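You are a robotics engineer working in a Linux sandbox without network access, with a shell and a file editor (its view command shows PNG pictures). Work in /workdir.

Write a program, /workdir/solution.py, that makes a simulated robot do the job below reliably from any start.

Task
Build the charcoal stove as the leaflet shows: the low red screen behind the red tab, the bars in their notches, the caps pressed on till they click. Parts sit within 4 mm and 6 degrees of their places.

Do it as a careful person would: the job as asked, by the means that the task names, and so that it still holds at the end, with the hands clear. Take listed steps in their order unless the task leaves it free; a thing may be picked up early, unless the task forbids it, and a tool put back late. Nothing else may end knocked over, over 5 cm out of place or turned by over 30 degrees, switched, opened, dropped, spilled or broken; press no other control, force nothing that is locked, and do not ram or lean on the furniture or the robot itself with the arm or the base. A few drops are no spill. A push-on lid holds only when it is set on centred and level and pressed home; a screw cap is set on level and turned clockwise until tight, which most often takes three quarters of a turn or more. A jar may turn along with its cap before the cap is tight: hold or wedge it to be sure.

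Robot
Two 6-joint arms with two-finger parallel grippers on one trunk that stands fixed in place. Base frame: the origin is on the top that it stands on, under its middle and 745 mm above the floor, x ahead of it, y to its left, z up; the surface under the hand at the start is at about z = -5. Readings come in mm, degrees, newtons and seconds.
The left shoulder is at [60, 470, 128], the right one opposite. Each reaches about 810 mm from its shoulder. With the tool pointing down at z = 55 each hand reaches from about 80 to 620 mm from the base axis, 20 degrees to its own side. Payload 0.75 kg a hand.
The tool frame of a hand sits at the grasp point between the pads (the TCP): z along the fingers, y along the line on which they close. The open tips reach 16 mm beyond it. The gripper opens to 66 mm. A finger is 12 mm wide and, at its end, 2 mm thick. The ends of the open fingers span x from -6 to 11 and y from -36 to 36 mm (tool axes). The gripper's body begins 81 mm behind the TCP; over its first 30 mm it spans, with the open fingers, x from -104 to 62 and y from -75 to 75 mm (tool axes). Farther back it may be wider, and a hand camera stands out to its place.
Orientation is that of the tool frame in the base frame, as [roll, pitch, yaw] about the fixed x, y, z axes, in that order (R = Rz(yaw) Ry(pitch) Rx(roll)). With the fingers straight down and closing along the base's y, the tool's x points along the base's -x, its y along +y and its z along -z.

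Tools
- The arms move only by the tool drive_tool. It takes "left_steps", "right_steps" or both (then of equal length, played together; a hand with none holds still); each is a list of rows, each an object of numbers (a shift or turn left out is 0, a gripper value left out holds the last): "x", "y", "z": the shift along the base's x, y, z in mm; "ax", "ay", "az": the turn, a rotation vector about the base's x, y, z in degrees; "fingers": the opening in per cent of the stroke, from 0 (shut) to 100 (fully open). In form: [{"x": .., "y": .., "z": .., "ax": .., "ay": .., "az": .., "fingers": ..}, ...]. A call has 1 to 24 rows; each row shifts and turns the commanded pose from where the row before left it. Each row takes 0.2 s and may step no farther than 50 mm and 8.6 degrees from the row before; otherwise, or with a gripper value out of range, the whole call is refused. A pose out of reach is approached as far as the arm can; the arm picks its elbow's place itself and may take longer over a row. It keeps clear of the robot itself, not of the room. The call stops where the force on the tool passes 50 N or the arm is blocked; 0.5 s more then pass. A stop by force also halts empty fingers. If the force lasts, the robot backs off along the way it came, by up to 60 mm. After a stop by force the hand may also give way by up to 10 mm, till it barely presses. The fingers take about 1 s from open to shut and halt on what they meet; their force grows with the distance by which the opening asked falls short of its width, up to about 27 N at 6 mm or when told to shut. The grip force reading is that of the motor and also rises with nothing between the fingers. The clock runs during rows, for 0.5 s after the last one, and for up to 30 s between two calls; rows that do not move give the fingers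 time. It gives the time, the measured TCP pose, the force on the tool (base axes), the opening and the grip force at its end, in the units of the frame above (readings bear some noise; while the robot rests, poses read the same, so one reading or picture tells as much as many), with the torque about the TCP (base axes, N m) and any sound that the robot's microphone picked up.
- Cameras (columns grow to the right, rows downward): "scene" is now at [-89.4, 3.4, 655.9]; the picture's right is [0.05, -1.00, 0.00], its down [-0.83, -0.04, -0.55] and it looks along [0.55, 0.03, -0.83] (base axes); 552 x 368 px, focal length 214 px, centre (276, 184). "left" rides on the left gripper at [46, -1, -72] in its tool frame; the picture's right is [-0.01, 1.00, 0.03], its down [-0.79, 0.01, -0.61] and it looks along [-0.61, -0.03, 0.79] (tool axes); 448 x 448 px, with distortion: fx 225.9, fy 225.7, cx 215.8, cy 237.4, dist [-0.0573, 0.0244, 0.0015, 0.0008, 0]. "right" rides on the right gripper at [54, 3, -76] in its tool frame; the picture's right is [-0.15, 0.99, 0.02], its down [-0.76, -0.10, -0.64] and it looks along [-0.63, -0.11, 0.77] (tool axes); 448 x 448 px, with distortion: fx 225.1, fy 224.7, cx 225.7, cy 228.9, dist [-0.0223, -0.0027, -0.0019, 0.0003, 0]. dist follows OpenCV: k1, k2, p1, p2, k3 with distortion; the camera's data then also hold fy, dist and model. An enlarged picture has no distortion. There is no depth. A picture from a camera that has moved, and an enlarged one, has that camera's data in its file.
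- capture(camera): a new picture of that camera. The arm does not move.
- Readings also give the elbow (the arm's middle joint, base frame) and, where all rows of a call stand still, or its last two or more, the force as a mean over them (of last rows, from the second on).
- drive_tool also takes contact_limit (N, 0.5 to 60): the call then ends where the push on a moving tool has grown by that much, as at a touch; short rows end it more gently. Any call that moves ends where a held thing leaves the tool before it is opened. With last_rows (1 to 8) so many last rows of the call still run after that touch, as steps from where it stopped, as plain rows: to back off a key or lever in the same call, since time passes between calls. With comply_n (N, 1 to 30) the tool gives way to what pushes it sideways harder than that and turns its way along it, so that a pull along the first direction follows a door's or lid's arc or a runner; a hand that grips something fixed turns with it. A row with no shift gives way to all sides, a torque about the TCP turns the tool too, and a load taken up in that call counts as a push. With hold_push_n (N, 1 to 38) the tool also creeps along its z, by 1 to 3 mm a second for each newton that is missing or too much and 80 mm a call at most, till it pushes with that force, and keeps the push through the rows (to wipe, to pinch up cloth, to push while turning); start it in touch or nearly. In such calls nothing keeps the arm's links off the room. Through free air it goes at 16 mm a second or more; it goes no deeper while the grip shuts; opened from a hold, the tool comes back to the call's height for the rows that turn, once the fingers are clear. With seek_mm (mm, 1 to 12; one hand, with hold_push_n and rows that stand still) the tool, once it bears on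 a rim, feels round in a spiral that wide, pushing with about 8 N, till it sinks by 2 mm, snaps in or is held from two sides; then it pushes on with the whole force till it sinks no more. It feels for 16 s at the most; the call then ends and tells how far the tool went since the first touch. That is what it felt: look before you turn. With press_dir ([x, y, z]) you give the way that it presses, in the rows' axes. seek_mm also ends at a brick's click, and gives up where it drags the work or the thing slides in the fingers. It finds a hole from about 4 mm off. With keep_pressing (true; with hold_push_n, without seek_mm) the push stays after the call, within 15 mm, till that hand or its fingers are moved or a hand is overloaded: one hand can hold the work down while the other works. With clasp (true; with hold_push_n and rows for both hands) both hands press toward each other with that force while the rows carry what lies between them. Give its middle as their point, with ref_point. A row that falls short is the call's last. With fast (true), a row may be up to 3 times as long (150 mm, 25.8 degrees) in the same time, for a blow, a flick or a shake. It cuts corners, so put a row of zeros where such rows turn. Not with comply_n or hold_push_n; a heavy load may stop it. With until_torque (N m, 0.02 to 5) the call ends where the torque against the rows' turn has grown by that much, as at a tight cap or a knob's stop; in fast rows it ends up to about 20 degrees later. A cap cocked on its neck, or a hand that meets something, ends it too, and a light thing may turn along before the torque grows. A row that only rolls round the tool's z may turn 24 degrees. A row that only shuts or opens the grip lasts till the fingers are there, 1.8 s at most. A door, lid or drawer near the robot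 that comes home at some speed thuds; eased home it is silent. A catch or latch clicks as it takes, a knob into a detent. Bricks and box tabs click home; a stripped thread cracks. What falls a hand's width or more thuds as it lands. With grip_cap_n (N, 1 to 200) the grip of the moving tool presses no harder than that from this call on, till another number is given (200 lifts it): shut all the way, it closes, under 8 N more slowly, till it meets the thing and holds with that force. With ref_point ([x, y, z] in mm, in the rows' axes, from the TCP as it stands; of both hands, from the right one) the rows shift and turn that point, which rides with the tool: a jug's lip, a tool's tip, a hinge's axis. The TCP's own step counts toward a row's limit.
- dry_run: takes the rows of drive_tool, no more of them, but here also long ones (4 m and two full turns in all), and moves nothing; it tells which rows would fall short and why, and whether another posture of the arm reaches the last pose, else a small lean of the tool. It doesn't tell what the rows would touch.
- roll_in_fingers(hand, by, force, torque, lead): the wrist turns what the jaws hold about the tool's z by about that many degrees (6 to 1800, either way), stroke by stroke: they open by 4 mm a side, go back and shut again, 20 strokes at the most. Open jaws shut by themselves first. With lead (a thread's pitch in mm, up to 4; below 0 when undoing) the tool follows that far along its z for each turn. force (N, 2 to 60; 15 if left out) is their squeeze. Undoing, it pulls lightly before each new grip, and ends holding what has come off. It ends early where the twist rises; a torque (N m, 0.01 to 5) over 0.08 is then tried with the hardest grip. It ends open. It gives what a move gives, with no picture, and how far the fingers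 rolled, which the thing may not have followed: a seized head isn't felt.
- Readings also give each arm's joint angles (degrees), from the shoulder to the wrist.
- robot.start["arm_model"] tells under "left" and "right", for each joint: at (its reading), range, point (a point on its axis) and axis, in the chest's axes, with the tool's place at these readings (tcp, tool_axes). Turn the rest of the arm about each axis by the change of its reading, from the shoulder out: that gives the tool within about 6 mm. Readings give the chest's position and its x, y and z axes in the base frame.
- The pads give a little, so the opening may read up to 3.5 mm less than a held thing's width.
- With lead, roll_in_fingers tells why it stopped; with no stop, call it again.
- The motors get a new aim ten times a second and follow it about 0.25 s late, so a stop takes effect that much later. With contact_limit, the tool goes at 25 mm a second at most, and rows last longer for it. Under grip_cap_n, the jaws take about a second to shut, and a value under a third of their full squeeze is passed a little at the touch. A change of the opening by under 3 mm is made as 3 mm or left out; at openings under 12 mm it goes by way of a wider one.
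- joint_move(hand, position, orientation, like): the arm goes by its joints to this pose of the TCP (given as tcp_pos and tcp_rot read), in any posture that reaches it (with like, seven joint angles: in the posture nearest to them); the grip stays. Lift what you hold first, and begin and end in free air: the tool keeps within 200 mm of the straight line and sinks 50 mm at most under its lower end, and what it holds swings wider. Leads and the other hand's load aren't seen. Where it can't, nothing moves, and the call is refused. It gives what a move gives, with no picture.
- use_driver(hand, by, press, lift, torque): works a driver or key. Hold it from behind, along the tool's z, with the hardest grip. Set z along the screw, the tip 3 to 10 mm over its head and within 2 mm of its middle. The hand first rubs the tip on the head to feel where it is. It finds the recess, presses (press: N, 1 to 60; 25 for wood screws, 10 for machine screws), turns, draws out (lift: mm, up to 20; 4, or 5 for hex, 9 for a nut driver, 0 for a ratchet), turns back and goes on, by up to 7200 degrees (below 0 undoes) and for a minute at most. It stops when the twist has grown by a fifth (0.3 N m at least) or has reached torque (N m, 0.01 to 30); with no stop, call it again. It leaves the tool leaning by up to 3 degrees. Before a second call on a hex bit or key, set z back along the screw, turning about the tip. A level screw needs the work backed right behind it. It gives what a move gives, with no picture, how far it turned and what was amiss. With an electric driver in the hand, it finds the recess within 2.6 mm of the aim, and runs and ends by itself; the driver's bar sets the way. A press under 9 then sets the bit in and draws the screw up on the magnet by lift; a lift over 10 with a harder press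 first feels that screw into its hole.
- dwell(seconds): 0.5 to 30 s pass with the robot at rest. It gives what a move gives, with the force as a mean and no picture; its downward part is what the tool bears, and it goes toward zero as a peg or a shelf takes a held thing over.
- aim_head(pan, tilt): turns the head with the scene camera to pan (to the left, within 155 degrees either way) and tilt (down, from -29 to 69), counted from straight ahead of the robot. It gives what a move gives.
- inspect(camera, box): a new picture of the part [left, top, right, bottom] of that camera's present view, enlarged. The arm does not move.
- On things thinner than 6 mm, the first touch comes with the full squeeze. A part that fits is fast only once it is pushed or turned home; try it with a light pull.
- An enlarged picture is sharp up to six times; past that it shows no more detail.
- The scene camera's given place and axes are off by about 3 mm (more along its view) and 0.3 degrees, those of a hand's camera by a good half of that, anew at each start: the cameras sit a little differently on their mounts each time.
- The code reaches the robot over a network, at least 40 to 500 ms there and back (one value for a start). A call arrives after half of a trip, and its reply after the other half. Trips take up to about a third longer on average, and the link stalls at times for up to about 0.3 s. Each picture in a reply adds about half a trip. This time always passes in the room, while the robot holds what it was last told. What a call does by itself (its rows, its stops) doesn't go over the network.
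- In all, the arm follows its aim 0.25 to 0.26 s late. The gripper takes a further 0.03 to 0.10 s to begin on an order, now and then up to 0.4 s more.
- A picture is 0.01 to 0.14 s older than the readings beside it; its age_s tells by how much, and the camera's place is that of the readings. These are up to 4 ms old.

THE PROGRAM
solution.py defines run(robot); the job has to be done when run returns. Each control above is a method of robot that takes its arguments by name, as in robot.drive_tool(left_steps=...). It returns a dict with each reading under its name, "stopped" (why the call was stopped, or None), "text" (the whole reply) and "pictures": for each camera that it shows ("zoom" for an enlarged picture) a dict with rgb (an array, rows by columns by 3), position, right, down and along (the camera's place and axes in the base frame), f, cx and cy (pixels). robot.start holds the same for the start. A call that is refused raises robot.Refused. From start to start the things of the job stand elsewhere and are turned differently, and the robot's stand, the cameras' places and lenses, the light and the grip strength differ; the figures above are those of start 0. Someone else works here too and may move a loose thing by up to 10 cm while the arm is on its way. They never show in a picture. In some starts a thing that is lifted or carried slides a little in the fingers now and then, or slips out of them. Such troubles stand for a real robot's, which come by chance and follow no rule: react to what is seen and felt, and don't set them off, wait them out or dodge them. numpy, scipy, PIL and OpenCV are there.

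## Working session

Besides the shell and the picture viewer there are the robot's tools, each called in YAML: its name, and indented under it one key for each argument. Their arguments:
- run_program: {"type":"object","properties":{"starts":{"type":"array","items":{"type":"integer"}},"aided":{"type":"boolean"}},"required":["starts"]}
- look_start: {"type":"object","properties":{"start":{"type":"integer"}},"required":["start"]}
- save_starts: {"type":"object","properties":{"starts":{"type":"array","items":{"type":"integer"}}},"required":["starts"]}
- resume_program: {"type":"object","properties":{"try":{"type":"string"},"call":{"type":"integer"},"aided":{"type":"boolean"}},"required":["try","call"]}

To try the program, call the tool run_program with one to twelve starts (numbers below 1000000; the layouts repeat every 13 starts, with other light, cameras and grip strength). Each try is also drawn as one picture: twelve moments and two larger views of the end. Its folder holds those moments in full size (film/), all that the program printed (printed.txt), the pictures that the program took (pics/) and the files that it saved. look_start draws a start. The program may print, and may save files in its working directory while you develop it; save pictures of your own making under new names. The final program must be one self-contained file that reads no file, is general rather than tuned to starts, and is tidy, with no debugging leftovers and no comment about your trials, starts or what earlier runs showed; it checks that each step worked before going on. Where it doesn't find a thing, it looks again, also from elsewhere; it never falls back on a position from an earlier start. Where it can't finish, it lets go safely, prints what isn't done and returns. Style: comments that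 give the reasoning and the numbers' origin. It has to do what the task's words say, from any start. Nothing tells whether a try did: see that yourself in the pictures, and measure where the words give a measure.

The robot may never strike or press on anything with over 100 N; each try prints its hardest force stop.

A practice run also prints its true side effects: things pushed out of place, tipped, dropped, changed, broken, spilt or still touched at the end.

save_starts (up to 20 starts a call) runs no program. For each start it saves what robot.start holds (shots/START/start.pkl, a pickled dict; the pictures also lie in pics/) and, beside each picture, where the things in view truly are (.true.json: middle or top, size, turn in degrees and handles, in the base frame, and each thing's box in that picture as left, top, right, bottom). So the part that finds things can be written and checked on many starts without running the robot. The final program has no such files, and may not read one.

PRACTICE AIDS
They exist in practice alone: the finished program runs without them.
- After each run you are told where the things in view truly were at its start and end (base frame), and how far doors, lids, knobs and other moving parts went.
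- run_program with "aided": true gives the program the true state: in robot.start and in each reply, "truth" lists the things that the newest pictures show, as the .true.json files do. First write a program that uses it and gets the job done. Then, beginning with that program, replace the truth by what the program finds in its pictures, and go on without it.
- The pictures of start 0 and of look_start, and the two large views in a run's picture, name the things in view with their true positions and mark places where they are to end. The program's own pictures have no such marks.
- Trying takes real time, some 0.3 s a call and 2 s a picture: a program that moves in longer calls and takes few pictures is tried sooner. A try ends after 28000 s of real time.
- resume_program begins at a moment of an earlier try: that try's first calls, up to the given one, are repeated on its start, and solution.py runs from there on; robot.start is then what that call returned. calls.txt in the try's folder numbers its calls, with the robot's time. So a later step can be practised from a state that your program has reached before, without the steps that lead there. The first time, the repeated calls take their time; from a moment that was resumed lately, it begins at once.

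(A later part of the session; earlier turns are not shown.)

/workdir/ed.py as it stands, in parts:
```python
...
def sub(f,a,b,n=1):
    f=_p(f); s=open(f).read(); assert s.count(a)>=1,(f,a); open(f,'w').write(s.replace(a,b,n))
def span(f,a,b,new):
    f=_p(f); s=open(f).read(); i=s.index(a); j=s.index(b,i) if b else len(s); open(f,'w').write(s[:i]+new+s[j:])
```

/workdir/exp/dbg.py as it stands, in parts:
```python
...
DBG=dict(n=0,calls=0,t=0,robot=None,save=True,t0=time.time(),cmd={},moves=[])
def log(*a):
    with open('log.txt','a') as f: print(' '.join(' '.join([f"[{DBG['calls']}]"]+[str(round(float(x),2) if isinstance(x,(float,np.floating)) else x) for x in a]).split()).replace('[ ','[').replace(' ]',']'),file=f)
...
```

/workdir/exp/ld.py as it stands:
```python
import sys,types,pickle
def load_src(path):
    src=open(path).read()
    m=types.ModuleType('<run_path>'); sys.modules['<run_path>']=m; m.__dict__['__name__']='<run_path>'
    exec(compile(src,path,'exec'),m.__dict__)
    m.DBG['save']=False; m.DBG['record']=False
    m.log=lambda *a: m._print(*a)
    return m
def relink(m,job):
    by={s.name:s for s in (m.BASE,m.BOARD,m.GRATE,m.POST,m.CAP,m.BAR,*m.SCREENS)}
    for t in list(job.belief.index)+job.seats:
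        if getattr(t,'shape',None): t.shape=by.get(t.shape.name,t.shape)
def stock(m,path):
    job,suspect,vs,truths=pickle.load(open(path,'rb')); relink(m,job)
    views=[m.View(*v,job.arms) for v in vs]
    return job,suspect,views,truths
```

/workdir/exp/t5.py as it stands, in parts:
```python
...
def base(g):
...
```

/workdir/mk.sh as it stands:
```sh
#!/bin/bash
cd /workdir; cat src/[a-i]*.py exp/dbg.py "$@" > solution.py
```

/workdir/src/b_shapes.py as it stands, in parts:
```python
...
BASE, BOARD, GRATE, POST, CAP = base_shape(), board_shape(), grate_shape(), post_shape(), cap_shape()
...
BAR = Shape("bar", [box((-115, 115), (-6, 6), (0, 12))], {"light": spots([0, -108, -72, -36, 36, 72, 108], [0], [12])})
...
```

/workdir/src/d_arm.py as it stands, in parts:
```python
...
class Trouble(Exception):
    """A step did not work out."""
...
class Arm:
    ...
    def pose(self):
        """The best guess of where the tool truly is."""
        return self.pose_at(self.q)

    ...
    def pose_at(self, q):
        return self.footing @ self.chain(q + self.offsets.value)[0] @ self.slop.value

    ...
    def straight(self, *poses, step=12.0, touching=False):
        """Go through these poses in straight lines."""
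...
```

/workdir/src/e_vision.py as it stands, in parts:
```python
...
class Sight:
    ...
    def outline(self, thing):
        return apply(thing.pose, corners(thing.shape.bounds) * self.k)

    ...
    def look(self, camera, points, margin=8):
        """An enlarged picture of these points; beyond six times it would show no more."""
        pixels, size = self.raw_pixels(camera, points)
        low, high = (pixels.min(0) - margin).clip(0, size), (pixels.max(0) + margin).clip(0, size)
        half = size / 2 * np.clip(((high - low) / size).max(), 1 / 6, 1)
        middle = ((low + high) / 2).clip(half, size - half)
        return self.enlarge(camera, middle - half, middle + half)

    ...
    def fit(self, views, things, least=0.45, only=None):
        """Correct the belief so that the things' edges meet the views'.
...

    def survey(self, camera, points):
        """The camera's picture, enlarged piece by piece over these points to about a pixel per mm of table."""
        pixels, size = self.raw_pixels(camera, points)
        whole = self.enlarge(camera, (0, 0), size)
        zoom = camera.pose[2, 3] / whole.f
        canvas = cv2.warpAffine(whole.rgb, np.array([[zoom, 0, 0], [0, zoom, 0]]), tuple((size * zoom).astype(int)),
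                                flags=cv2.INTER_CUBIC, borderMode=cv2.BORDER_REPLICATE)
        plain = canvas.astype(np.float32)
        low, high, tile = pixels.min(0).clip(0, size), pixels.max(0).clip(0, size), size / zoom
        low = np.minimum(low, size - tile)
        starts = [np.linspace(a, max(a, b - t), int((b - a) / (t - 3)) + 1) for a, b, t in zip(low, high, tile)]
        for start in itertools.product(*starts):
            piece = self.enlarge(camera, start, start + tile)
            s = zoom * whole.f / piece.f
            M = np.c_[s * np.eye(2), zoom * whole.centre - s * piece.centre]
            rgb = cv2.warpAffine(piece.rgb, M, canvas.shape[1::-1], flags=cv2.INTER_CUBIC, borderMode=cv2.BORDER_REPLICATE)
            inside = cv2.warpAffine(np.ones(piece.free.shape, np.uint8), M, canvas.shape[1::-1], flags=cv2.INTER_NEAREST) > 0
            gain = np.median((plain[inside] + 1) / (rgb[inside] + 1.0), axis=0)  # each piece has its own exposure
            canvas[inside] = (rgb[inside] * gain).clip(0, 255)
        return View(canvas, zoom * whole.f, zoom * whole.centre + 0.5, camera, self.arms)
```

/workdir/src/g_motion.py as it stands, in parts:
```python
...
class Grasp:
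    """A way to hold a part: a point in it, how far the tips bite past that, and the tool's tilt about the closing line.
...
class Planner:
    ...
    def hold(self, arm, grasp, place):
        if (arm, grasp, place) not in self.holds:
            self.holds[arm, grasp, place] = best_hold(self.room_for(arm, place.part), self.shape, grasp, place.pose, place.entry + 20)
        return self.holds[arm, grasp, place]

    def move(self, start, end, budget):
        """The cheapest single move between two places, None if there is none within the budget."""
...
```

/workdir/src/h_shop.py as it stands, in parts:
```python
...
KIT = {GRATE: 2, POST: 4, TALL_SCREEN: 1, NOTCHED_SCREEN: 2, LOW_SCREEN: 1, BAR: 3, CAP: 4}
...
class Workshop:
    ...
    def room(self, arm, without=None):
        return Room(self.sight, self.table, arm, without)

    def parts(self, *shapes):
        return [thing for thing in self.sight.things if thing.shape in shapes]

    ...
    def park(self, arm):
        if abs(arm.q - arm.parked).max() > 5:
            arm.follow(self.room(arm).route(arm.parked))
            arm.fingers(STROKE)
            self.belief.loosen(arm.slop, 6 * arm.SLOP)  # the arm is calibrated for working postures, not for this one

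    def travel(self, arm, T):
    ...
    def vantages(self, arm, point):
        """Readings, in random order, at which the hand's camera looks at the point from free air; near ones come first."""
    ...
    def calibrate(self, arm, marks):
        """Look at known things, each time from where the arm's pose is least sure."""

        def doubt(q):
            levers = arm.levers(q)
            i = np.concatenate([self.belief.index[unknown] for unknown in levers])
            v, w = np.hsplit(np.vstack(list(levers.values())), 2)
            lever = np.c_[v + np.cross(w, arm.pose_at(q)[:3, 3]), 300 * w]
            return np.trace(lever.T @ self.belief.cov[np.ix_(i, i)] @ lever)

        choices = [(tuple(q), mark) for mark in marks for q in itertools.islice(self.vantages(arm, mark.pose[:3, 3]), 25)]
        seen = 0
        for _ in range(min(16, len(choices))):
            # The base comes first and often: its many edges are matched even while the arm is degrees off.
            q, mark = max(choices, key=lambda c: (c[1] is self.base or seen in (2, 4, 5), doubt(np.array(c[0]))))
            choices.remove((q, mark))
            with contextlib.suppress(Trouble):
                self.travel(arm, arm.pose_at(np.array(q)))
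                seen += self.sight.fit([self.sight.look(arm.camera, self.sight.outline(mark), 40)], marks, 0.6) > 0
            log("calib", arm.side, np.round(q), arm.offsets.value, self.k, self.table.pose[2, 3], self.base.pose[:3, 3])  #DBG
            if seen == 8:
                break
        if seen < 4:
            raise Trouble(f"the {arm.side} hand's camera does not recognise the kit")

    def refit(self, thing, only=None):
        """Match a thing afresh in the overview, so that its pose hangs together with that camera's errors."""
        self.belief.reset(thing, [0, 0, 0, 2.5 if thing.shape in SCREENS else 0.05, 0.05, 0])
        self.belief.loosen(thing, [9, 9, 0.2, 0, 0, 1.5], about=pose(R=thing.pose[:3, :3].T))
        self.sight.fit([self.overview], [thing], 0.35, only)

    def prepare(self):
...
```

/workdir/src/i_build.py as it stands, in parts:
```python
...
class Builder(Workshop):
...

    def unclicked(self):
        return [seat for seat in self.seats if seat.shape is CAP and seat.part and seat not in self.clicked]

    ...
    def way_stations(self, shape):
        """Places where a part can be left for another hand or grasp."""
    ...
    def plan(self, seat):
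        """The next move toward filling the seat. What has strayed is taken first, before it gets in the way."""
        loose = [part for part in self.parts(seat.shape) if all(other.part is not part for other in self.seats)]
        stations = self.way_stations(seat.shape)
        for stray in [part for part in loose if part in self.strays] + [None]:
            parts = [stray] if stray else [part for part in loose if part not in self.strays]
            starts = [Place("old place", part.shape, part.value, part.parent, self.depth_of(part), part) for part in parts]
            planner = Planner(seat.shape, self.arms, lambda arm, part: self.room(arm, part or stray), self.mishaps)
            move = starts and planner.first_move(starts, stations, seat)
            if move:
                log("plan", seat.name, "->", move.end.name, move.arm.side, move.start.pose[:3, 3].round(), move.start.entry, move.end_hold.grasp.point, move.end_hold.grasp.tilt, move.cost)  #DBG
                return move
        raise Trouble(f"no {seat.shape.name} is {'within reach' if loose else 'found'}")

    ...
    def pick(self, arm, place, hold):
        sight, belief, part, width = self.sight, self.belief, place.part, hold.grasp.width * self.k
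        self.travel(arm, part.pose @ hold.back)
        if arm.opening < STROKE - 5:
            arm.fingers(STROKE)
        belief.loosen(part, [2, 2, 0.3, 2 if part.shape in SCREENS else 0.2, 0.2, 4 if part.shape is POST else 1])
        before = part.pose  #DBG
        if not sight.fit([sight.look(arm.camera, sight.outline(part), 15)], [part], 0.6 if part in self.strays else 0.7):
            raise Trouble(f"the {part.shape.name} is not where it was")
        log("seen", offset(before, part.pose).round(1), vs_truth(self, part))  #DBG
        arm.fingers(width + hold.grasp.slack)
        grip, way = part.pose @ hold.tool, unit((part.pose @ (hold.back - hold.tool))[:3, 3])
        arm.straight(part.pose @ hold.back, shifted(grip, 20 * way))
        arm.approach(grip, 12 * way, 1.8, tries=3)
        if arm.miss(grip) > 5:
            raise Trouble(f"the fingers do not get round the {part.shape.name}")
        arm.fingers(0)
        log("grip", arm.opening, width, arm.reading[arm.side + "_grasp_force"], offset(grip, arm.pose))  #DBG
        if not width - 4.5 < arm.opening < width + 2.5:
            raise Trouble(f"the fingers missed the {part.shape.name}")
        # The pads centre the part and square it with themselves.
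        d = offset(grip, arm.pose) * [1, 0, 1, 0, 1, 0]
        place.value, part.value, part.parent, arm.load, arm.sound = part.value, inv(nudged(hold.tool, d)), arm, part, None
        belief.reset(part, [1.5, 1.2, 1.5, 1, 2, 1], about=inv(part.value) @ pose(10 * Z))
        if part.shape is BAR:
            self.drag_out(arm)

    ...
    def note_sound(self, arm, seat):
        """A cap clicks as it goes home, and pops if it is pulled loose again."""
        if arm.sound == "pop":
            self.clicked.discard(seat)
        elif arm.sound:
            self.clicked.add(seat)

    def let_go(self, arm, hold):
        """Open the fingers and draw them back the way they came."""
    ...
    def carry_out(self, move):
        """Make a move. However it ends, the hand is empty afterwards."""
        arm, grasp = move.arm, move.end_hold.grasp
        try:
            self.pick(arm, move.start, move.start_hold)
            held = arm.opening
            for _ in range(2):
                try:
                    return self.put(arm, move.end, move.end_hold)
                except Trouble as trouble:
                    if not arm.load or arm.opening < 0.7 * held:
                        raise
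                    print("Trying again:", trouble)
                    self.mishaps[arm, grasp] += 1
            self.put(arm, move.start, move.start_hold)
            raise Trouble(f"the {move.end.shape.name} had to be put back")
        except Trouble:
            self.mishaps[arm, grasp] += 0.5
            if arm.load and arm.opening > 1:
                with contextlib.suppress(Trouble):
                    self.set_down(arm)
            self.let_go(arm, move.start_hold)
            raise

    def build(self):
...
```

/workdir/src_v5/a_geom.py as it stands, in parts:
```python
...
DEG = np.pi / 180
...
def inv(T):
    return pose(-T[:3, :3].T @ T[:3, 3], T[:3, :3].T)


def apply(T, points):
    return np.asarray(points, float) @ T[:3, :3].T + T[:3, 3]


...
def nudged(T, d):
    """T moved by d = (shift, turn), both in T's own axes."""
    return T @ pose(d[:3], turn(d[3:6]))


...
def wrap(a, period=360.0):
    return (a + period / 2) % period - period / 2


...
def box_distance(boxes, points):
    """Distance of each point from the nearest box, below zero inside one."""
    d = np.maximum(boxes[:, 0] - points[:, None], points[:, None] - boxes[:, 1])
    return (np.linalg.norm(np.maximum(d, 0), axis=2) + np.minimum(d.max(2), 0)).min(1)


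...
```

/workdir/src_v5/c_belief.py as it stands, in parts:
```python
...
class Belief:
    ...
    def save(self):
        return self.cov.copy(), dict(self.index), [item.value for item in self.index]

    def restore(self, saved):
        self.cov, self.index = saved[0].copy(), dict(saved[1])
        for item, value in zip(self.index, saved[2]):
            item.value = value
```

```bash
cd /workdir && cat src/g_motion.py exp/cal_seq.py
```

```text
# ----------------------------------------------------------------------------
# Planning: clear ways and workable grasps
# ----------------------------------------------------------------------------
# The head's pole with its foot, and the arms' turrets with theirs.
ROBOT_BULK = np.array([box((-130, 25), (-25, 25), (0, 700)), box((-60, 58), (-58, 58), (0, 40))]
                      + [box((-150, 60 + r), (y - r, y + r), (0, z)) for y in (-470, 470) for r, z in ((65, 170), (95, 25))])
HAND_BULK = np.array([box((-25, 25), (-60, 60), (-81, TIP)), box((-104, 70), (-75, 75), (-240, -62))])
CLUTTER = 50.0  # the rack and the trays of food are not modelled; they are lower than this


class Room:
    """What one arm has to keep clear of."""

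    def __init__(self, sight, table, arm, without=None):
        self.arm, self.k, self.floor = arm, sight.k, table.pose[2, 3]
        self.solids = [(inv(t.pose), t.shape.bulk * sight.k) for t in sight.things if t not in (without, arm.load)]
        self.solids += [(inv(other.pose_at(other.parked)), HAND_BULK) for other in sight.arms if other is not arm]
        self.solids.append((pose(), ROBOT_BULK))

    def gap(self, points):
        gap = 40.0
        for to_local, boxes in self.solids:
            local, reach = apply(to_local, points), max(gap, 0)
            near = ((local > boxes[:, 0].min(0) - reach) & (local < boxes[:, 1].max(0) + reach)).all(1)
            if near.any():
                gap = min(gap, box_distance(boxes, local[near]).min())
        return gap

    def gaps(self, q, opening):
        """Clearance of the fingers with their load, of the rest of the arm, and the height of the former."""
        arm = self.arm
        T, joints = arm.pose_at(q), arm.chain(q)[1]
        tips = both_fingers(FINGER_SKIN, opening)
        if arm.load:
            tips.append(apply(arm.load.value, arm.load.shape.skin * self.k))
        tips, palm = apply(T, np.vstack(tips)), apply(T, PALM_SKIN)
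        forearm = np.linspace(joints[2], joints[3], 15)[:, None] + spots([-25, 25], [-25, 25], [-30])
        body = np.vstack([palm, forearm.reshape(-1, 3)])
        lowest = body[:, 2].min() - self.floor  # the table counts as nearer than it is, for the clutter on it
        return self.gap(tips), min(self.gap(body), max(lowest - 25, lowest / 3.6)), tips[:, 2].min() - self.floor

    def risk(self, T, opening):
        """The cost of working at this pose: 0 in free air, infinite where the hand cannot be."""
        q = self.arm.solve(T, spare=4)
        if q is None:
            return np.inf
        tips, body, height = self.gaps(q, opening)
        return (max(0, 30 - body) / 18) ** 2 if tips > 0.5 and body > 5 and height > 0.5 else np.inf

    def margins(self, q):
        return np.array(self.gaps(q, self.arm.opening)) - [0, 8, CLUTTER]

    def route(self, goal):
        """Readings, a row apart, on a clear way to the goal's."""
        arm, start = self.arm, self.arm.q
        ends = [(q, self.margins(q)) for q in (start, goal)]

        def distance(a, b):  # roughly what the hand covers, in mm
            return norm((a - b) * [7, 7, 6, 3.5, 4, 3])

        def leg(a, b, step):
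            return list(np.linspace(a, b, int(distance(a, b) / step) + 2)[1:])

        def clear(q, wanted):  # from the ends, the margins grow to what is wanted over 170 mm, the height faster
            growth = np.array([wanted / 170, wanted / 170, 0.3])
            needed = np.min([margins - 3 + distance(q, end) * growth for end, margins in ends], axis=0)
            return (self.margins(q) > np.minimum(needed, wanted)).all()

        def raised(q, lift):
            T = shifted(arm.pose_at(q), lift)
            inward = unit((arm.shoulder - T[:3, 3]) * [1, 1, 0]) * lift[2]
            lifts = (arm.solve(shifted(T, pull * inward), 3) for pull in (0, 0.5, -0.5, 1, -1, 2))
            return next((lifted for lifted in lifts if lifted is not None), q)

        def detours():
            yield []
            for a, b in sorted(itertools.product((30, 80, 150, 220), repeat=2), key=sum):
                yield [raised(start, a * Z), raised(goal, b * Z)]
            for _ in range(80):
                a, b = (raised(q, np.r_[random.normal(0, 0.35, 2), 1] * random.uniform(30, 220)) for q in (start, goal))
                yield [a, b]
                drawn_in = random.uniform([20, -40, 75, 0, 75], [80, -10, 105, 0, 105])  # high up near its own shoulder
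                yield [a, np.r_[drawn_in, (a[5] + b[5]) / 2], b]

        random = np.random.default_rng(0)
        for wanted in (25, 15, 6):
            for detour in detours():
                legs = list(zip([start] + detour, detour + [goal]))
                if all(clear(q, wanted) for step in (999, 14) for a, b in legs for q in leg(a, b, step)):
                    # The arm cuts corners by about half a row, so rows are short near the ends and in tight ways.
                    path = [start]
                    for q in (q for a, b in legs for q in leg(a, b, 2)):
                        if distance(q, path[-1]) > min([1.8 * wanted] + [8 + 0.35 * distance(q, end) for end, _ in ends]):
                            path.append(q)
                    log("ROUTE", wanted, len(detour), len(path)) if wanted < 25 or len(detour) > 2 else 0  #DBG
                    return path[1:] + [goal]
        log("NOWAY", ends, arm.load and arm.load.shape.name)  #DBG
        raise Trouble(f"the {arm.side} hand finds no clear way")


class Grasp:
    """A way to hold a part: a point in it, how far the tips bite past that, and the tool's tilt about the closing line.

    A tilt below zero has the camera on the lower side. The fingers open by slack beyond the part's width.
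    """

    def __init__(self, width, slack, along, height, bite, tilt, cost):
        self.width, self.slack, self.bite, self.tilt, self.cost = width, slack, bite, tilt, cost
        self.point = np.array([along, 0, height])

    def tool(self, spin, k):
        """The tool's pose in the part's frame, with the hand turned round the part by spin."""
        return pose(R=turn(Z * spin)) @ pose(self.point * k, DOWN @ turn(Y * self.tilt)) @ pose((self.bite - TIP) * Z)


@functools.cache
def grasps(shape):
    """Each grasp has a shallower variant for where the fingertips lack room."""
    return [Grasp(width, slack, x, z, bite - less, tilt, cost + less)
            for width, slack, x, z, bite, tilt, cost in deep_grasps(shape) for less in (0, 2.5)]


def deep_grasps(shape):
    """Tilting lengthens the arm's reach and rights what has fallen over, but makes pushing less straight."""
    tilts = [0] + [s * t for t in (12, 22, 30, 38, 46) for s in (-1, 1)]
    if shape is POST:  # held low, it does not pivot so easily in the fingers
        return [(20, 18, 0, z, 5, t, (t / 25) ** 2 + (t > 0) + (z - 70) / 40) for z in (70, 95) for t in tilts + [-58, 58, -75, -90]]
    if shape is CAP:  # the fingertips, 12 mm wide, end 2 mm above its underside
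        all_round = [*tilts, *range(60, 121, 15), *range(-120, -59, 15), *wrap(np.add(tilts, 180))]
        bites = {t: np.clip((6.2 - 6 * abs(np.sin(t * DEG))) / abs(np.cos(t * DEG)), 2.5, 9) for t in all_round}
        return [(26, slack, 0, 8, bite, t, min(t / 25, 3, key=abs) ** 2 + (t > 0) + (16 - slack) / 8)
                for t, bite in bites.items() for slack in (16, 9)]
    if shape is GRATE:
        return [(12, 20, 0, 29, 6, t, (t / 30) ** 2) for t in tilts]
    if shape is BAR:
        return [(12, slack, x, 6 + abs(t) / 20, 5, t, (t / 30) ** 2 + abs(x) ** 0.5 + (14 - slack) / 2)
                for t in tilts for x in (0, -20, 20, -50, 50, -80, 80, -105, 105) for slack in (14, 7)]
    return [(2, 18, x, shape.bounds[1, 2] - depth, 5, t, ((t - 8) / 25) ** 2 + abs(x) / 3 + (22 - depth) / 14)
            for t in tilts for x in (0, -20, 20) for depth in (22, 11)]


class Hold:
    """A grasp at one place: the tool's pose in the part's frame, and the same drawn back clear of it."""

    def __init__(self, grasp, tool, back, cost):
        self.grasp, self.tool, self.back, self.cost = grasp, tool, back, cost


def strain(arm, T):
    """The cost of the posture for a pose.

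    A straight elbow or wrist and a twisted forearm make small moves coarse. At
    full stretch the joints' friction alone reads as a force near the robot's
    limit, so that is a last resort.
    """
    q = arm.solve(T, spare=4)
    if q is None:
        return np.inf
    outreach = arm.outreach(q)
    excess = [(outreach - 490) / 45, (62 - q[2]) / 16, (35 - q[4]) / 15, abs(q[3]) / 80, (abs(q[5]) - 90) / 120]
    return norm(np.maximum(excess, 0)) ** 2 + 20 * (q[2] < 38 or outreach > 590)


def best_hold(room, shape, grasp, T, lift):
    """How the room's arm can best hold a part at pose T and lift it so far, or None."""
    arm, k, best = room.arm, room.k, None
    if box_distance(shape.bulk * k, apply(grasp.tool(0, k), PALM_SKIN)).min() < 6:
        return None
    tools = [grasp.tool(spin, k) for spin in np.arange(0, 360, max(20, 360 / shape.symmetry))]
    options = [(max(strain(arm, shifted(T @ tool, Z * h)) for h in (0, lift)), tool) for tool in tools]
    opening = grasp.width * k + grasp.slack
    for cost, tool in sorted(options, key=lambda option: option[0]):
        grip = T @ tool
        rise = apply(T, shape.skin * k)[:, 2].max() - apply(grip, TIP * Z)[2] + 22
        for way in (-grip[:3, 2], Z) if grip[2, 2] < -0.4 else ():
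            back, risk = shifted(grip, way * rise / way[2]), 0
            for P in [between(grip, back, t) for t in (0, 0.33, 0.67, 1)] + [shifted(grip, Z * h) for h in np.arange(lift, 5, -20)]:
                if cost + risk >= (best.cost if best else np.inf):
                    break
                risk = max(risk, room.risk(P, opening), strain(arm, P) - cost)
            if cost + risk < (best.cost if best else np.inf):
                best = Hold(grasp, tool, inv(T) @ back, cost + risk)
    return best


class Place(Thing):
    """Where a part is or may be put. Entry is how far above it the part first meets what guides it."""

    def __init__(self, name, shape, T, parent, entry, part=None):
        super().__init__(shape, T, parent)
        self.name, self.entry, self.part = name, entry, part


Move = collections.namedtuple("Move", "cost arm start start_hold end end_hold")


class Planner:
    """Chooses part, hand and grasp, and any way stations where the part changes hands or grasps."""

    DETOUR = 3.0  # a stop on the way is worth about as much as a grasp tilted by 45 degrees

    def __init__(self, shape, arms, room_for, mishaps):
        self.shape, self.arms, self.room_for, self.mishaps = shape, arms, functools.cache(room_for), mishaps
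        self.grasps = sorted(grasps(shape), key=lambda grasp: grasp.cost)
        self.holds = {}

    def hold(self, arm, grasp, place):
        if (arm, grasp, place) not in self.holds:
            self.holds[arm, grasp, place] = best_hold(self.room_for(arm, place.part), self.shape, grasp, place.pose, place.entry + 20)
        return self.holds[arm, grasp, place]

    def move(self, start, end, budget):
        """The cheapest single move between two places, None if there is none within the budget."""
        best = None
        for grasp, arm in itertools.product(self.grasps, self.arms):
            cost = grasp.cost + self.mishaps[arm, grasp]
            there = cost < budget and self.hold(arm, grasp, end)
            here = there and cost + there.cost < budget and self.hold(arm, grasp, start)
            if here and cost + there.cost + here.cost < budget:
                budget = cost + there.cost + here.cost
                best = Move(budget, arm, start, here, end, there)
        return best

    def first_move(self, starts, stations, seat):
        """The first move of the cheapest chain from any start to the seat, sought backward from the seat."""
        best, budget, frontier, stations = None, 100.0, {seat: 0.0}, list(stations)
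        while frontier:
            place = min(frontier, key=frontier.get)
            spent = frontier.pop(place)
            for start in starts:
                move = self.move(start, place, budget - spent)
                if move:
                    best, budget = move, spent + move.cost
            stations = [station for station in stations if station is not place]
            for station in stations:
                move = self.move(station, place, min(budget, frontier.get(station, budget)) - spent - self.DETOUR)
                if move:
                    frontier[station] = spent + self.DETOUR + move.cost
        return best


from cal_first import *
def best(job,v,things,n,pen):
    b=job.belief; before=b.save(); top=(-1,None,None)
    for i in range(n):
        q=job.sight.fit([v],things,0.6)
        if q and q-pen*last['zz']>top[0]: top=(q-pen*last['zz'],b.save(),dict(last))
        b.restore(before)
    if top[1]: b.restore(top[1]); return top[2]
    return dict(last,fail=1)
for run in sys.argv[2:]:
    line=run[-2:]
    for var in sys.argv[1].split(','):
        job,recs=load(run); marks=job.parts(m.BASE,m.GRATE,m.BAR); res=[]; seen={}
        job.sight.random=np.random.default_rng()
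        for arm,v in views(job,recs):
            n=seen[arm]=seen.get(arm,-1)+1
            if var=='A': r=best(job,v,marks,1,0)
            if var=='B': r=best(job,v,marks,6 if n<4 else 2,0)
            if var=='C': r=best(job,v,marks if n else [job.base],6 if n<4 else 2,0)
            if var=='D': r=best(job,v,marks if n>1 else [job.base],6 if n<4 else 2,0.002)
            res.append(r)
        q=np.array([r['q'] for r in res]); z=np.array([r['zz'] for r in res])
        line+=f" | {var} q {q.mean():.3f}/{q.min():.2f} zz {z.sum():4.0f}/{z.max():3.0f} F{sum('fail' in r for r in res)} k {job.k:.4f}"
    print(line,flush=True)
```

```bash
cd /workdir && cat src/d_arm.py; cat exp/calq.py; cat exp/why.py
```

```text
# ----------------------------------------------------------------------------
# The arms
# ----------------------------------------------------------------------------
DOWN = np.diag([-1.0, 1.0, -1.0])  # fingers straight down, closing along the base's y
STROKE = 66.0
TIP = 16.0  # the fingertips beyond the TCP
PAUSE = {"x": 0}  # a row in which the arm catches up


class Trouble(Exception):
    """A step did not work out."""


def wedge(a, b):
    """Corners of the solid between two cross sections (z, x from, x to, y from, y to)."""
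    return np.array([[x, y, z] for z, *r in (a, b) for x in r[:2] for y in r[2:]], float)


# The hand in the tool frame, from the robot's data sheet and its pictures.
FINGER = [wedge((TIP, -6, 6, 0, 2), (-46, -24, 24, 1.5, 26)), wedge((-46, -25, 25, 1.5, 29), (-81, -20, 20, 3, 30))]
PALM = [wedge((z0, x0, x1, -y, y), (z1, x0, x1, -y, y)) for x0, x1, y, z0, z1 in (
    (-36, 36, 75, -104, -81),  # the fingers' rail
    (-104, -55, 25, -140, -85),  # the bracket opposite the camera
    (-60, 25, 25, -150, -100),  # the motor
    (-25, 25, 32, -215, -150),  # the wrist
    (38, 70, 14, -95, -62))]  # the camera
FINGER_SKIN = np.vstack([skin(FINGER[0], 9), skin(FINGER[1], 15)])
PALM_SKIN = np.vstack([skin(solid, 17) for solid in PALM])


def both_fingers(points, opening):
    return [(points + Y * opening / 2) * [1, side, 1] for side in (-1, 1)]


def camera_pose(picture):
    u, _, v = np.linalg.svd(np.array([picture["right"], picture["down"], picture["along"]], float).T)
    return pose(picture["position"], u @ v)


class Lag:
    """How far each joint rests short of its command, learnt as the arm moves.

    It is the sum of a sag under weight, a constant, and friction against the
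    way the joint last moved, of which a part grows with the weight.
    """

    SCATTER = np.array([0.1, 0.15, 0.23, 0.16, 0.22, 0.2])  # degrees, from call to call

    def __init__(self):
        # Per joint: sag per metre of lever, constant, friction per metre, plain friction; measured, in degrees.
        self.terms = np.array([[0, 0, 0, 0.12], [2.5, 0, 1.5, 0.08], [1.4, 0, 0.2, 0.28],
                               [2.8, 0, 0, 0.1], [1.8, 0, 0, 0.13], [0, 0, 0, 0.13]])
        self.cov = np.zeros((6, 4, 4))
        self.loosen([0.35, 0.2, 0.25, 0.04])

    def loosen(self, sd):
        self.cov = self.cov + np.diag(np.square(sd))

    @staticmethod
    def factors(levers, heading):
        return np.c_[levers, np.ones(6), heading * abs(levers), heading * np.ones(6)]

    def expect(self, levers, heading):
        return (self.factors(levers, heading) * self.terms).sum(1)

    def learn(self, levers, heading, lag, which):
        f = self.factors(levers, heading)
        cf = np.einsum("jab,jb->ja", self.cov, f)
        sd = np.sqrt((f * cf).sum(1) + self.SCATTER ** 2)
        gain = cf * (which / sd ** 2)[:, None]
        self.terms = self.terms + gain * (lag - self.expect(levers, heading)).clip(-2 * sd, 2 * sd)[:, None]
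        self.cov = self.cov - gain[:, :, None] * cf[:, None]


class Arm:
    """An arm whose true joint angles are its readings plus offsets found by sight."""

    # What the offsets leave unexplained, in mm and degrees; it changes over about 150 mm of travel.
    SLOP, SLOP_RANGE = np.array([0.3, 0.3, 0.3, 0.07, 0.07, 0.07]), 150.0
    GIVE = np.array([0.3, 0.16, 0.14, 0.5, 0.6, 0.0])  # degrees per N m, measured by pressing on the table

    def __init__(self, robot, side, belief):
        self.robot, self.side, self.belief = robot, side, belief
        model = robot.start["arm_model"][side]
        _, shoulder, _, elbow, _, wrist, _ = np.array(model["point"])
        self.sign = np.sign(model["axis"][0][2])
        self.shoulder = shoulder + robot.start["chest position"]
        self.lengths = norm(elbow - shoulder), norm(wrist - elbow), norm(model["tcp"] - wrist)
        self.crook = angle(elbow - shoulder, Z) * np.sign((elbow - shoulder)[:2] @ (wrist - shoulder)[:2]) - model["at"][1]
        self.range = np.delete(np.array(model["range"]), 2, axis=0)  # the third entry is no joint
        self.range[4, 0] = 8  # the wrist stays bent one way, clear of its singular pose
        self.reading = robot.start
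        self.q = self.read_joints()
        self.load, self.sound, self.touching = None, None, False
        self.lag = Lag()
        self.guess_command()
        self.offsets = belief.reset(Unknown(np.zeros(6)), [0.7, 0.8, 1.0, 2.2, 2.2, 2.5])
        self.stand = belief.reset(Unknown(pose(self.shoulder)), [3, 3, 3, 0.45, 0.45, 0.1])
        self.slop = belief.reset(Unknown(pose()), self.SLOP)
        lens = robot.start["pictures"][side]
        mount = inv(self.read_pose()) @ camera_pose(lens)
        self.camera = belief.reset(Thing(None, mount, self), [1.5, 1.5, 2.0, 0.25, 0.25, 0.25])
        # A resting hand waits high up at its side, out of the head's sight lines, and watches the table's middle.
        dip = 14 + np.arctan(lens["cy"] / lens["f"]) / DEG  # the picture's top passes over a screen held above the stove
        hand = np.sign(self.shoulder[1])
        lookout = pose((260, 410 * hand, 450), turn(Z * -78 * hand) @ turn(Y * (90 + dip)) @ turn(Z * -90))
        self.parked = self.joints(lookout @ inv(mount))

    def guess_command(self):
        """Rows count from the robot's commanded pose, which it never tells: it is about one sag above the tool."""
        self.aim, self.heading = self.q, np.zeros(6)  # the readings last aimed at, and from which side
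        self.command, self.free_moves = self.command_for(self.aim, self.heading), 0

    def read_pose(self):
        rpy = self.reading[self.side + "_tcp_rot"]
        return pose(self.reading[self.side + "_tcp_pos"], Rotation.from_euler("xyz", rpy, degrees=True).as_matrix())

    def read_joints(self):
        """The pose is read more finely than the angles, but tells them badly while the elbow is nearly straight."""
        angles, q = np.delete(self.reading[self.side + "_joint angles"], 2), self.joints(self.read_pose())
        return q if q is not None and abs(q - angles).max() < 0.8 else angles

    @property
    def opening(self):
        return self.reading[self.side + "_grip_width"]

    @property
    def pose(self):
        """The best guess of where the tool truly is."""
        return self.pose_at(self.q)

    @property
    def footing(self):
        """From where the arm is said to stand to where it stands."""
        return self.stand.value @ pose(-self.shoulder)

    def pose_at(self, q):
        return self.footing @ self.chain(q + self.offsets.value)[0] @ self.slop.value

    def levers(self, q=None):
        q = self.q if q is None else q
        _, points, axes = self.chain(q + self.offsets.value)
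        return {self.offsets: np.c_[np.cross(apply(self.footing, points), axes), axes] * DEG,
                self.stand: twists(self.stand.value), self.slop: twists(self.pose_at(q))}

    def chain(self, q):
        """The tool's pose, and a point on each joint's axis with that axis."""
        upper, fore, hand = self.lengths
        swing = turn(Z * self.sign * q[0])
        elbow = self.shoulder + upper * (swing @ turn(Y * (q[1] + self.crook)))[:, 2]
        forearm = swing @ turn(Y * (q[1] + q[2])) @ turn(Z * self.sign * q[3])
        wrist = elbow + fore * forearm[:, 2]
        R = forearm @ turn(Y * q[4]) @ turn(Z * self.sign * q[5])
        axes = [Z * self.sign, swing[:, 1], swing[:, 1], forearm[:, 2] * self.sign, forearm[:, 1], R[:, 2] * self.sign]
        return pose(wrist + hand * R[:, 2], R), np.array([self.shoulder] * 2 + [elbow] + [wrist] * 3), np.array(axes)

    def joints(self, T):
        """The elbow-up joint angles for a tool pose, None beyond the arm's length."""
        upper, fore, hand = self.lengths
        wrist = T[:3, 3] - hand * T[:3, 2] - self.shoulder
        d = norm(wrist)
        if not 60 < d < upper + fore - 0.5:
            return None
        swing = np.arctan2(wrist[1], wrist[0]) / DEG
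        lean = np.arctan2(norm(wrist[:2]), wrist[2])
        lift = (lean - np.arccos((upper ** 2 + d * d - fore ** 2) / (2 * upper * d))) / DEG - self.crook
        slope = (lean + np.arccos((fore ** 2 + d * d - upper ** 2) / (2 * fore * d))) / DEG
        W = (turn(Z * swing) @ turn(Y * slope)).T @ T[:3, :3]
        roll, bend, spin = np.arctan2([W[1, 2], norm(W[:2, 2]), W[2, 1]], [W[0, 2], W[2, 2], -W[2, 0]]) / DEG
        return np.array([self.sign * swing, lift, slope - lift, self.sign * roll, bend, self.sign * spin])

    def solve(self, T, spare=1.0):
        """The readings at which the tool truly has this pose, None without so many degrees to spare."""
        q = self.joints(inv(self.footing) @ T @ inv(self.slop.value))
        if q is None or q[2] < self.crook + 8 + 3 * spare:  # a nearly straight elbow moves in jerks
            return None
        q = q - self.offsets.value
        return q if ((q > self.range[:, 0] + spare) & (q < self.range[:, 1] - spare)).all() else None

    def solids(self):
        """Corners of convex solids that cover hand and arm, in the room."""
        shoulder, _, elbow, wrist, *_ = apply(self.footing, self.chain(self.q + self.offsets.value)[1])
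        hand = [s for solid in FINGER for s in both_fingers(solid, self.opening)] + PALM
        cube = corners(box((-1, 1), (-1, 1), (-1, 1)))
        links = [(elbow, wrist, 28), (shoulder, elbow, 45), (shoulder - 100 * Z, shoulder, 50)]
        return [apply(self.pose, s) for s in hand] + [np.vstack([a + r * cube, b + r * cube]) for a, b, r in links]

    def drive(self, rows):
        """Send rows, 24 to a call. Any stop is trouble."""
        before = self.q
        for i in range(0, len(rows), 24):
            self.reading = self.robot.drive_tool(**{self.side + "_steps": rows[i:i + 24]})
            for sound in re.findall(r"\b(snap|click|pop)", self.reading["text"].partition("heard:")[2]):
                self.sound = sound
            if self.reading["stopped"]:
                break
        self.q = self.read_joints()
        d = offset(self.chain(before)[0], self.read_pose())
        kept = np.exp(-(norm(d[:3]) + 3 * norm(d[3:])) / self.SLOP_RANGE)
        self.slop.value = between(pose(), self.slop.value, kept)
        self.belief.fade(self.slop, kept)
        self.belief.loosen(self.slop, self.SLOP * np.sqrt(1.1 - kept ** 2))
        if self.reading["stopped"]:
            self.guess_command()
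            raise Trouble(self.reading["stopped"])

    def outreach(self, q):
        """How far out from the shoulder the hand's weight is."""
        T, points, _ = self.chain(q)
        return norm(((2 * points[3] + T[:3, 3]) / 3 - self.shoulder)[:2])

    def weight_levers(self, q):
        """The lever, in metres, with which the hand's weight bears on each joint; a load adds its share."""
        T, points, axes = self.chain(q)
        weight = np.array([(2 * points[3] + T[:3, 3]) / 3] * 3 + [T[:3, 3]] * 3)
        heft = self.load.shape.heft if self.load else 0
        return (np.cross(weight - points + heft * (T[:3, 3] - points), Z) * axes).sum(1) / 1000

    def command_for(self, q, heading):
        return self.chain(q + self.lag.expect(self.weight_levers(q), heading))[0]

    def rows_to(self, T):
        d = np.r_[T[:3, 3] - self.command[:3, 3], rotvec(T[:3, :3] @ self.command[:3, :3].T)]
        n = int(max(norm(d[:3]) / 48, norm(d[3:]) / 8.4)) + 1  # a row's limits
        self.command = T
        return [dict(zip(("x", "y", "z", "ax", "ay", "az"), (d / n).tolist())) for _ in range(n)]

    def line(self, A, B, step):
        """Readings along the straight way from pose A to B, a row's step apart; None if out of reach."""
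        d = offset(A, B)
        n = int(max(norm(d[:3]), 5 * norm(d[3:])) / step) + 1
        path = [self.solve(nudged(A, d * (i + 1) / n)) for i in range(n)]
        return None if any(q is None for q in path) else path

    def follow(self, path, touching=False):
        """Go through these readings. Touching, the arm may stay behind them and presses instead."""
        T0 = self.pose  #DBG
        start, rows = self.q, []
        for goal in path:
            # A joint that need not move is commanded to the middle of its friction, where scatter does not stir it.
            moves = abs(goal - self.aim) > [0.02, 0.03, 0.05, 0.05, 0.05, 0.08]
            self.aim, self.heading = np.where(moves, goal, self.aim), np.where(moves, np.sign(goal - self.aim), self.heading)
            rows += self.rows_to(self.command_for(self.aim, self.heading))
        self.drive(rows + [PAUSE])
        levers = self.weight_levers(self.q)
        self.lag.loosen([0, 0.2 * np.sqrt(min(1, 0.03 + norm(self.q - start) / 60)), 0, 0])
        self.free_moves += not touching
        if not touching and self.free_moves <= 3:  # the first moves in free air correct the guessed command
            self.command = between(self.command, self.command_for(self.q, self.heading), 1 / self.free_moves)
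        elif not touching and not self.touching:
            short = self.aim - self.q
            self.lag.learn(levers, self.heading, self.lag.expect(levers, self.heading) + short, self.heading != 0)
        debug_move(self, T0, path, touching)  #DBG
        self.touching = touching
        if not touching:
            self.aim, self.heading = self.q, np.zeros(6)

    def straight(self, *poses, step=12.0, touching=False):
        """Go through these poses in straight lines."""
        path, last = [], self.pose_at(self.aim)
        for T in poses:
            piece = self.line(last, T, step)
            if piece is None:
                raise Trouble(f"the {self.side} hand cannot reach that far")
            path, last = path + piece, T
        self.follow(path, touching)

    def miss(self, T):
        """How far the tool is from T, in mm; a degree counts as 2 mm."""
        d = offset(self.pose, T)
        return max(norm(d[:3]), 2 * norm(d[3:]))

    def approach(self, T, run_up, within, tries=4):
        """Come to T. Friction makes small corrections erratic, so after a miss the tool takes a new run-up."""
        self.straight(T, step=7)
        for _ in range(tries - 1):
            if self.miss(T) > within:
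                self.straight(shifted(T, run_up), T, step=7)

    def press(self, newtons):
        """Bear straight down on what the last move touched: each joint is bent by its share of the force."""
        T, points, axes = self.chain(self.aim)
        torques = (np.cross(points - T[:3, 3], Z * newtons) * axes).sum(1) / 1000
        start, goal = self.command, self.command_for(self.aim + self.GIVE * torques, self.heading)
        self.drive([row for t in np.linspace(0.25, 1, 4) for row in self.rows_to(between(start, goal, t))] + [PAUSE])
        debug_move(self, self.pose, [self.aim], f"P{newtons}")  #DBG

    def fingers(self, opening):
        self.drive([{"fingers": float(np.clip(100 * opening / STROKE, 0, 100))}, PAUSE])


import glob,re,sys,numpy as np
allq=[]
for f in sorted(sum([glob.glob(f'/workdir/runs/{a}_*/log.txt') for a in sys.argv[1:]],[])):
    t=open(f).read().split('CHECKPOINT')[0]
    r=re.findall(r'fit#\d+ base\+\S* (left|right) q=(\S+) zz=(\S+)( FAIL)?',t)
    allq+=[(float(q),float(z)) for _,q,z,_ in r if '88' not in f]
    bad=[(i,s[0],q,z,'F' if F else '') for i,(s,q,z,F) in enumerate(r) if float(q)<0.8 or float(z)>22]
    if bad: print(f.split('/')[-2],len(r),' '.join(f'{i}{s}:{q}/{float(z):.0f}{F}' for i,s,q,z,F in bad[:9]))
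a=np.array(allq); print(len(a),np.percentile(a[:,0],[1,2,5,10,25,50,90]),np.percentile(a[:,1],[50,75,90,95,99]))
from ld import *
import time,glob,os
m=load_src('/workdir/solution.py'); globals().update({k:v for k,v in m.__dict__.items() if not k.startswith('__')}); print=m._print
for a in sys.argv[1:]:
    run,n=a.split(':')
    job,*_=pickle.load(open(f'/workdir/runs/{run}/stock{n}.pkl','rb')); relink(m,job); job.mishaps.clear()
    seat=job.vacant()[0]; t=time.time()
    for p in job.parts(seat.shape):
        if all(s.part is not p for s in job.seats):
            job.settle(p); B=inv(job.base.pose)@p.pose
            print(a,p.shape.name,'in base',B[:3,3],B[:3,0],B[:3,2],'depth',job.depth_of(p),p in job.strays)
    try: job.plan(seat)
    except Trouble as e: print(e)
    print(round(time.time()-t),'s')
```

```bash
cd /workdir && cat ed.py && cat > /tmp/e1.py <<'EOF'
from ed import *
sub('e_vision','''    def survey(self, camera, points):''','''    def best_fit(self, views, things, least, tries):
        """Amid much doubt the random search may end in a near miss, so the best of several fits is kept."""
        before = after = self.belief.save()
        best = 0.0
        for _ in range(tries):
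            if quality := self.fit(views, things, max(least, best)):
                best, after = quality, self.belief.save()
            self.belief.restore(before)
        self.belief.restore(after)
        return best

    def survey(self, camera, points):''')
span('h_shop','''        choices = [(tuple(q), mark) for mark in marks''','''    def refit(self''','''        choices = [(tuple(q), mark) for mark in marks for q in itertools.islice(self.vantages(arm, mark.pose[:3, 3]), 25)]
        before = self.belief.save()
        for least in (0.75, 0.7, 0.6):  # a true match meets about nine tenths of the edges
            seen = missed = 0
            while choices and seen < 8 and missed < 4:
                # The base comes first and often: its many edges are matched even while the arm is degrees off.
                q, mark = max(choices, key=lambda c: (c[1] is self.base or seen in (2, 4, 5), doubt(np.array(c[0]))))
                choices.remove((q, mark))
                with contextlib.suppress(Trouble):
                    self.travel(arm, arm.pose_at(np.array(q)))
                    view = self.sight.look(arm.camera, self.sight.outline(mark), 40)
                    matched = self.sight.best_fit([view], marks, least, 6 if seen < 4 else 2) > 0
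                    seen, missed = seen + matched, missed + (not matched)
                log("calib", arm.side, seen, missed, np.round(q), arm.offsets.value, self.k, self.table.pose[2, 3], self.base.pose[:3, 3])  #DBG
            self.park(arm)
            if seen >= 6:
                return
            self.belief.restore(before)  # a false match early on makes the later views fail
        raise Trouble(f"the {arm.side} hand's camera does not recognise the kit")

''')
sub('i_build','''            self.let_go(arm, move.start_hold)
            raise''','''            self.let_go(arm, move.start_hold)
            self.note_sound(arm, move.end)
            raise''')
EOF
PYTHONPATH=. python3 /tmp/e1.py && grep -n "def refit" -B3 -A3 src/h_shop.py; cat exp/why2.py; grep -n "PRINT\|heard\|INJECT" runs/030_start83/log.txt | cut -c1-170 | tail -22
```

```text
def _p(f): return f if '/' in f or f.endswith('.py') else f'/workdir/src/{f}.py'
def sub(f,a,b,n=1):
    f=_p(f); s=open(f).read(); assert s.count(a)>=1,(f,a); open(f,'w').write(s.replace(a,b,n))
def span(f,a,b,new):
    f=_p(f); s=open(f).read(); i=s.index(a); j=s.index(b,i) if b else len(s); open(f,'w').write(s[:i]+new+s[j:])
121-            self.belief.restore(before)  # a false match early on makes the later views fail
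122-        raise Trouble(f"the {arm.side} hand's camera does not recognise the kit")
123-
124:    def refit(self, thing, only=None):
125-        """Match a thing afresh in the overview, so that its pose hangs together with that camera's errors."""
126-        self.belief.reset(thing, [0, 0, 0, 2.5 if thing.shape in SCREENS else 0.05, 0.05, 0])
127-        self.belief.loosen(thing, [9, 9, 0.2, 0, 0, 1.5], about=pose(R=thing.pose[:3, :3].T))
from ld import *
import time,glob,os
m=load_src('/workdir/solution.py'); globals().update({k:v for k,v in m.__dict__.items() if not k.startswith('__')}); print=m._print
for a in sys.argv[1:]:
    run,n=a.split(':')
    job,*_=pickle.load(open(f'/workdir/runs/{run}/stock{n}.pkl','rb')); relink(m,job); job.mishaps.clear()
    seat=job.vacant()[0]
    for p in job.parts(seat.shape):
        if all(s.part is not p for s in job.seats):
            for arm in job.arms:
                room=job.room(arm,p)
                print(a,p.pose[:3,3],arm.side,sorted({(int(g.tilt),int(g.point[0])) for g in grasps(p.shape) if best_hold(room,p.shape,g,p.pose,22)}))
    if p.shape is CAP:
      for st in job.way_stations(CAP)[0::3]:
        print(st.pose[:3,3],st.pose[:3,2],[sorted({int(g.tilt) for g in grasps(CAP)[::4] if best_hold(job.room(arm),CAP,g,st.pose,20)}) for arm in job.arms[:1]])
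108:[121] PRINT Setback: stopped in row 3 (left hand): the held thing left the tool; the commanded pose is now the measured one
211:[233] INJECT post 4 [519.4 -125.8 195.2]
213:[236] PRINT Setback: injected drop
494:[537] TEXT ['heard: thud']
495:[537] INJECT bar 12 [146.2 0.6 52.8]
497:[540] PRINT Setback: injected drop
531:[571] PRINT Setback: the bar is not where it was
603:[643] INJECT bar 1 [341.9 -189.8 90.4]
605:[646] PRINT Setback: injected drop
740:[790] TEXT ['heard: thud']
741:[790] INJECT cap 14 [155.1 16.7 120.3]
743:[793] PRINT Setback: injected drop
807:[858] TEXT ['heard: snap']
820:[872] INJECT cap 2 [455.3 -197.5 62.7]
822:[875] PRINT Setback: injected drop
885:[942] TEXT ['heard: snap']
940:[1008] TEXT ['heard: snap']
957:[1026] INJECT cap 0 [279.9 -10.7 150.5]
958:[1028] TEXT ['heard: snap']
960:[1029] PRINT Setback: injected drop
1142:[1234] PRINT Not done: front right cap (no click heard)
```

```bash
cd /workdir && cat > /tmp/e2.py <<'EOF'
from ed import *
sub('i_build','''        place.value, part.value, part.parent, arm.load, arm.sound = part.value, inv(nudged(hold.tool, d)), arm, part, None''',
'''        place.value, part.value, part.parent, arm.load = part.value, inv(nudged(hold.tool, d)), arm, part''')
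sub('i_build','''        arm, grasp = move.arm, move.end_hold.grasp
''','''        arm, grasp = move.arm, move.end_hold.grasp
        arm.sound = None
''')
span('g_motion','''    """Each grasp has a shallower variant''','''class Hold:''','''    """Each grasp has shallower and narrower variants for where the fingertips lack room."""
    return [Grasp(width, slack * share, x, z, bite - less, tilt, cost + less + extra)
            for width, slack, x, z, bite, tilt, cost in deep_grasps(shape)
            for less in (0, 2.5) for share, extra in ((1, 0), (0.55, 2.5), (0.3, 12))]


def deep_grasps(shape):
    """Tilting lengthens the arm's reach and rights what has fallen over, but makes pushing less straight."""
    tilts = [0] + [s * t for t in (12, 22, 30, 38, 46) for s in (-1, 1)]
    if shape is POST:  # held near its middle, it does not pivot so easily in the fingers
        return [(20, 18, 0, z, bite, t, (t / 25) ** 2 + (t > 0) + ((z - 70) / 27) ** 4 + 5 - bite)
                for z in (70, 95, 110, 30) for bite in (5, 0) for t in tilts + [-58, 58, -75, -90]]
    if shape is CAP:  # the fingertips, 12 mm wide, end 2 mm above its underside
        all_round = [*tilts, *range(60, 121, 15), *range(-120, -59, 15), *wrap(np.add(tilts, 180))]
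        bites = {t: np.clip((6.2 - 6 * abs(np.sin(t * DEG))) / abs(np.cos(t * DEG)), 2.5, 9) for t in all_round}
        return [(26, 16, 0, 8, bite, t, min(t / 25, 3, key=abs) ** 2 + (t > 0)) for t, bite in bites.items()]
    if shape is GRATE:
        return [(12, 20, 0, 29, 6, t, (t / 30) ** 2) for t in tilts]
    if shape is BAR:
        return [(12, 14, x, 6 + abs(t) / 20, 5, t, (t / 30) ** 2 + abs(x) ** 0.5)
                for t in tilts for x in (0, -20, 20, -50, 50, -80, 80, -105, 105)]
    return [(2, 18, x, shape.bounds[1, 2] - depth, 5, t, ((t - 8) / 25) ** 2 + abs(x) / 3 + (22 - depth) / 14)
            for t in tilts for x in (0, -20, 20) for depth in (22, 11)]


''')
sub('i_build','move.end_hold.grasp.point, move.end_hold.grasp.tilt, move.cost)','move.end_hold.grasp.point, move.end_hold.grasp.tilt, move.end_hold.grasp.bite, move.end_hold.grasp.slack, move.cost)')
EOF
PYTHONPATH=. python3 /tmp/e2.py && ./mk.sh && cd exp && OMP_NUM_THREADS=1 timeout 550 python3 why.py 030_start84:408 030_start90:392 030_start93:339; tail -3 log.txt
```

```text
030_start84:408 post in base [-237.2 -136.2   -7.7] [ 0. -0. -1.] [ 0.1 -1.   0. ] depth 16 True
plan front right post -> front right post right [122.  51.   3.] 16 [ 0  0 70] -58 5 9.9 14.855932366799228
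47 s
030_start90:392 post in base [  39.  -255.5    2.2] [ 0.  0. -1.] [-0.1  1.   0. ] depth 16 True
plan front right post -> way station right [ 397. -166.   18.] 16 [ 0  0 70] -75 0 9.9 18.339495594175066
137 s
030_start93:339 post in base [ -47.4 -141.3   -8.1] [ 0. -0. -1.] [ 1. -0.  0.] depth 16 True
no post is within reach
135 stail: cannot open 'log.txt' for reading: No such file or directory
```

```bash
cd /workdir && cat > /tmp/e3.py <<'EOF'
from ed import *
sub('i_build','''        loose = [part for part in self.parts(seat.shape) if all(other.part is not part for other in self.seats)]
        stations = self.way_stations(seat.shape)
''','''        for part in self.loose(*set(KIT) - {seat.shape}):
            if box_distance(seat.shape.bulk * self.k, apply(inv(seat.pose) @ part.pose, part.shape.skin * self.k)).min() < 0:
                seat = next(iter(self.way_stations(part.shape)), seat)  # it lies across the seat and is cleared away
        loose, stations = self.loose(seat.shape), self.way_stations(seat.shape)
''')
sub('i_build','''    def unclicked(self):''','''    def loose(self, *shapes):
        return [part for part in self.parts(*shapes) if all(seat.part is not part for seat in self.seats)]

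    def unclicked(self):''')
EOF
PYTHONPATH=. python3 /tmp/e3.py && ./mk.sh && grep -n "def box_distance" -A8 src/a_geom.py && grep -n "def skin" -A12 src/a_geom.py; grep -n "skin" src/b_shapes.py; cd exp && OMP_NUM_THREADS=1 timeout 550 python3 why.py 030_start92:620 030_start92:684
```

```text
120:def box_distance(boxes, points):
121-    """Distance of each point from the nearest box, below zero inside one."""
122-    d = np.maximum(boxes[:, 0] - points[:, None], points[:, None] - boxes[:, 1])
123-    return (np.linalg.norm(np.maximum(d, 0), axis=2) + np.minimum(d.max(2), 0)).min(1)
124-
125-
126-def blocked(boxes, points, eye, grow):
127-    """Which points are hidden from the eye by the boxes, these grown by so much."""
128-    ray = eye - points
110:def skin(solid, spacing):
111-    """Points over the surface of a solid with eight corners."""
112-    c = solid.reshape(2, 2, 2, 3)
113-    counts = [int(np.linalg.norm(np.diff(c, axis=i), axis=-1).max() / spacing) + 2 for i in range(3)]
114-    grid = np.array(list(itertools.product(*[np.linspace(0, 1, n) for n in counts])))
115-    grid = grid[((grid == 0) | (grid == 1)).any(1)]
116-    w = np.stack([1 - grid, grid], -1)
117-    return np.einsum("ni,nj,nk,ijkd->nd", w[:, 0], w[:, 1], w[:, 2], c)
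118-
119-
120-def box_distance(boxes, points):
121-    """Distance of each point from the nearest box, below zero inside one."""
122-    d = np.maximum(boxes[:, 0] - points[:, None], points[:, None] - boxes[:, 1])
85:        self.skin = np.vstack([skin(corners(b), 12) for b in self.bulk])
89:        return np.random.default_rng(0).permutation(np.vstack([skin(corners(b), 2.5) for b in self.boxes]))
030_start92:620 bar in base [-134.2 -290.1   -0.1] [0. 1. 0.] [ 0. -0.  1.] depth 2 False
030_start92:620 bar in base [ -2.5 -19.4 165.4] [ 0.  1. -0.] [0. 0. 1.] depth 0 False
030_start92:620 bar in base [-194.2 -289.2   -0. ] [-0.1  1.   0. ] [ 0. -0.  1.] depth 2 False
plan back bar -> back bar left [350.  81. 176.] 0 [0.  0.  6.6] -12 5 14 0.42240673204312884
4 s
030_start92:684 notched screen in base [ -0.3 101.6  28.5] [ 1.   0.  -0.1] [0.1 0.  1. ] depth 100 False
plan left notched screen -> left notched screen left [346. 202.  40.] 100 [ 0.  0. 73.] 12 5 18 0.042499791789549525
0 s
```

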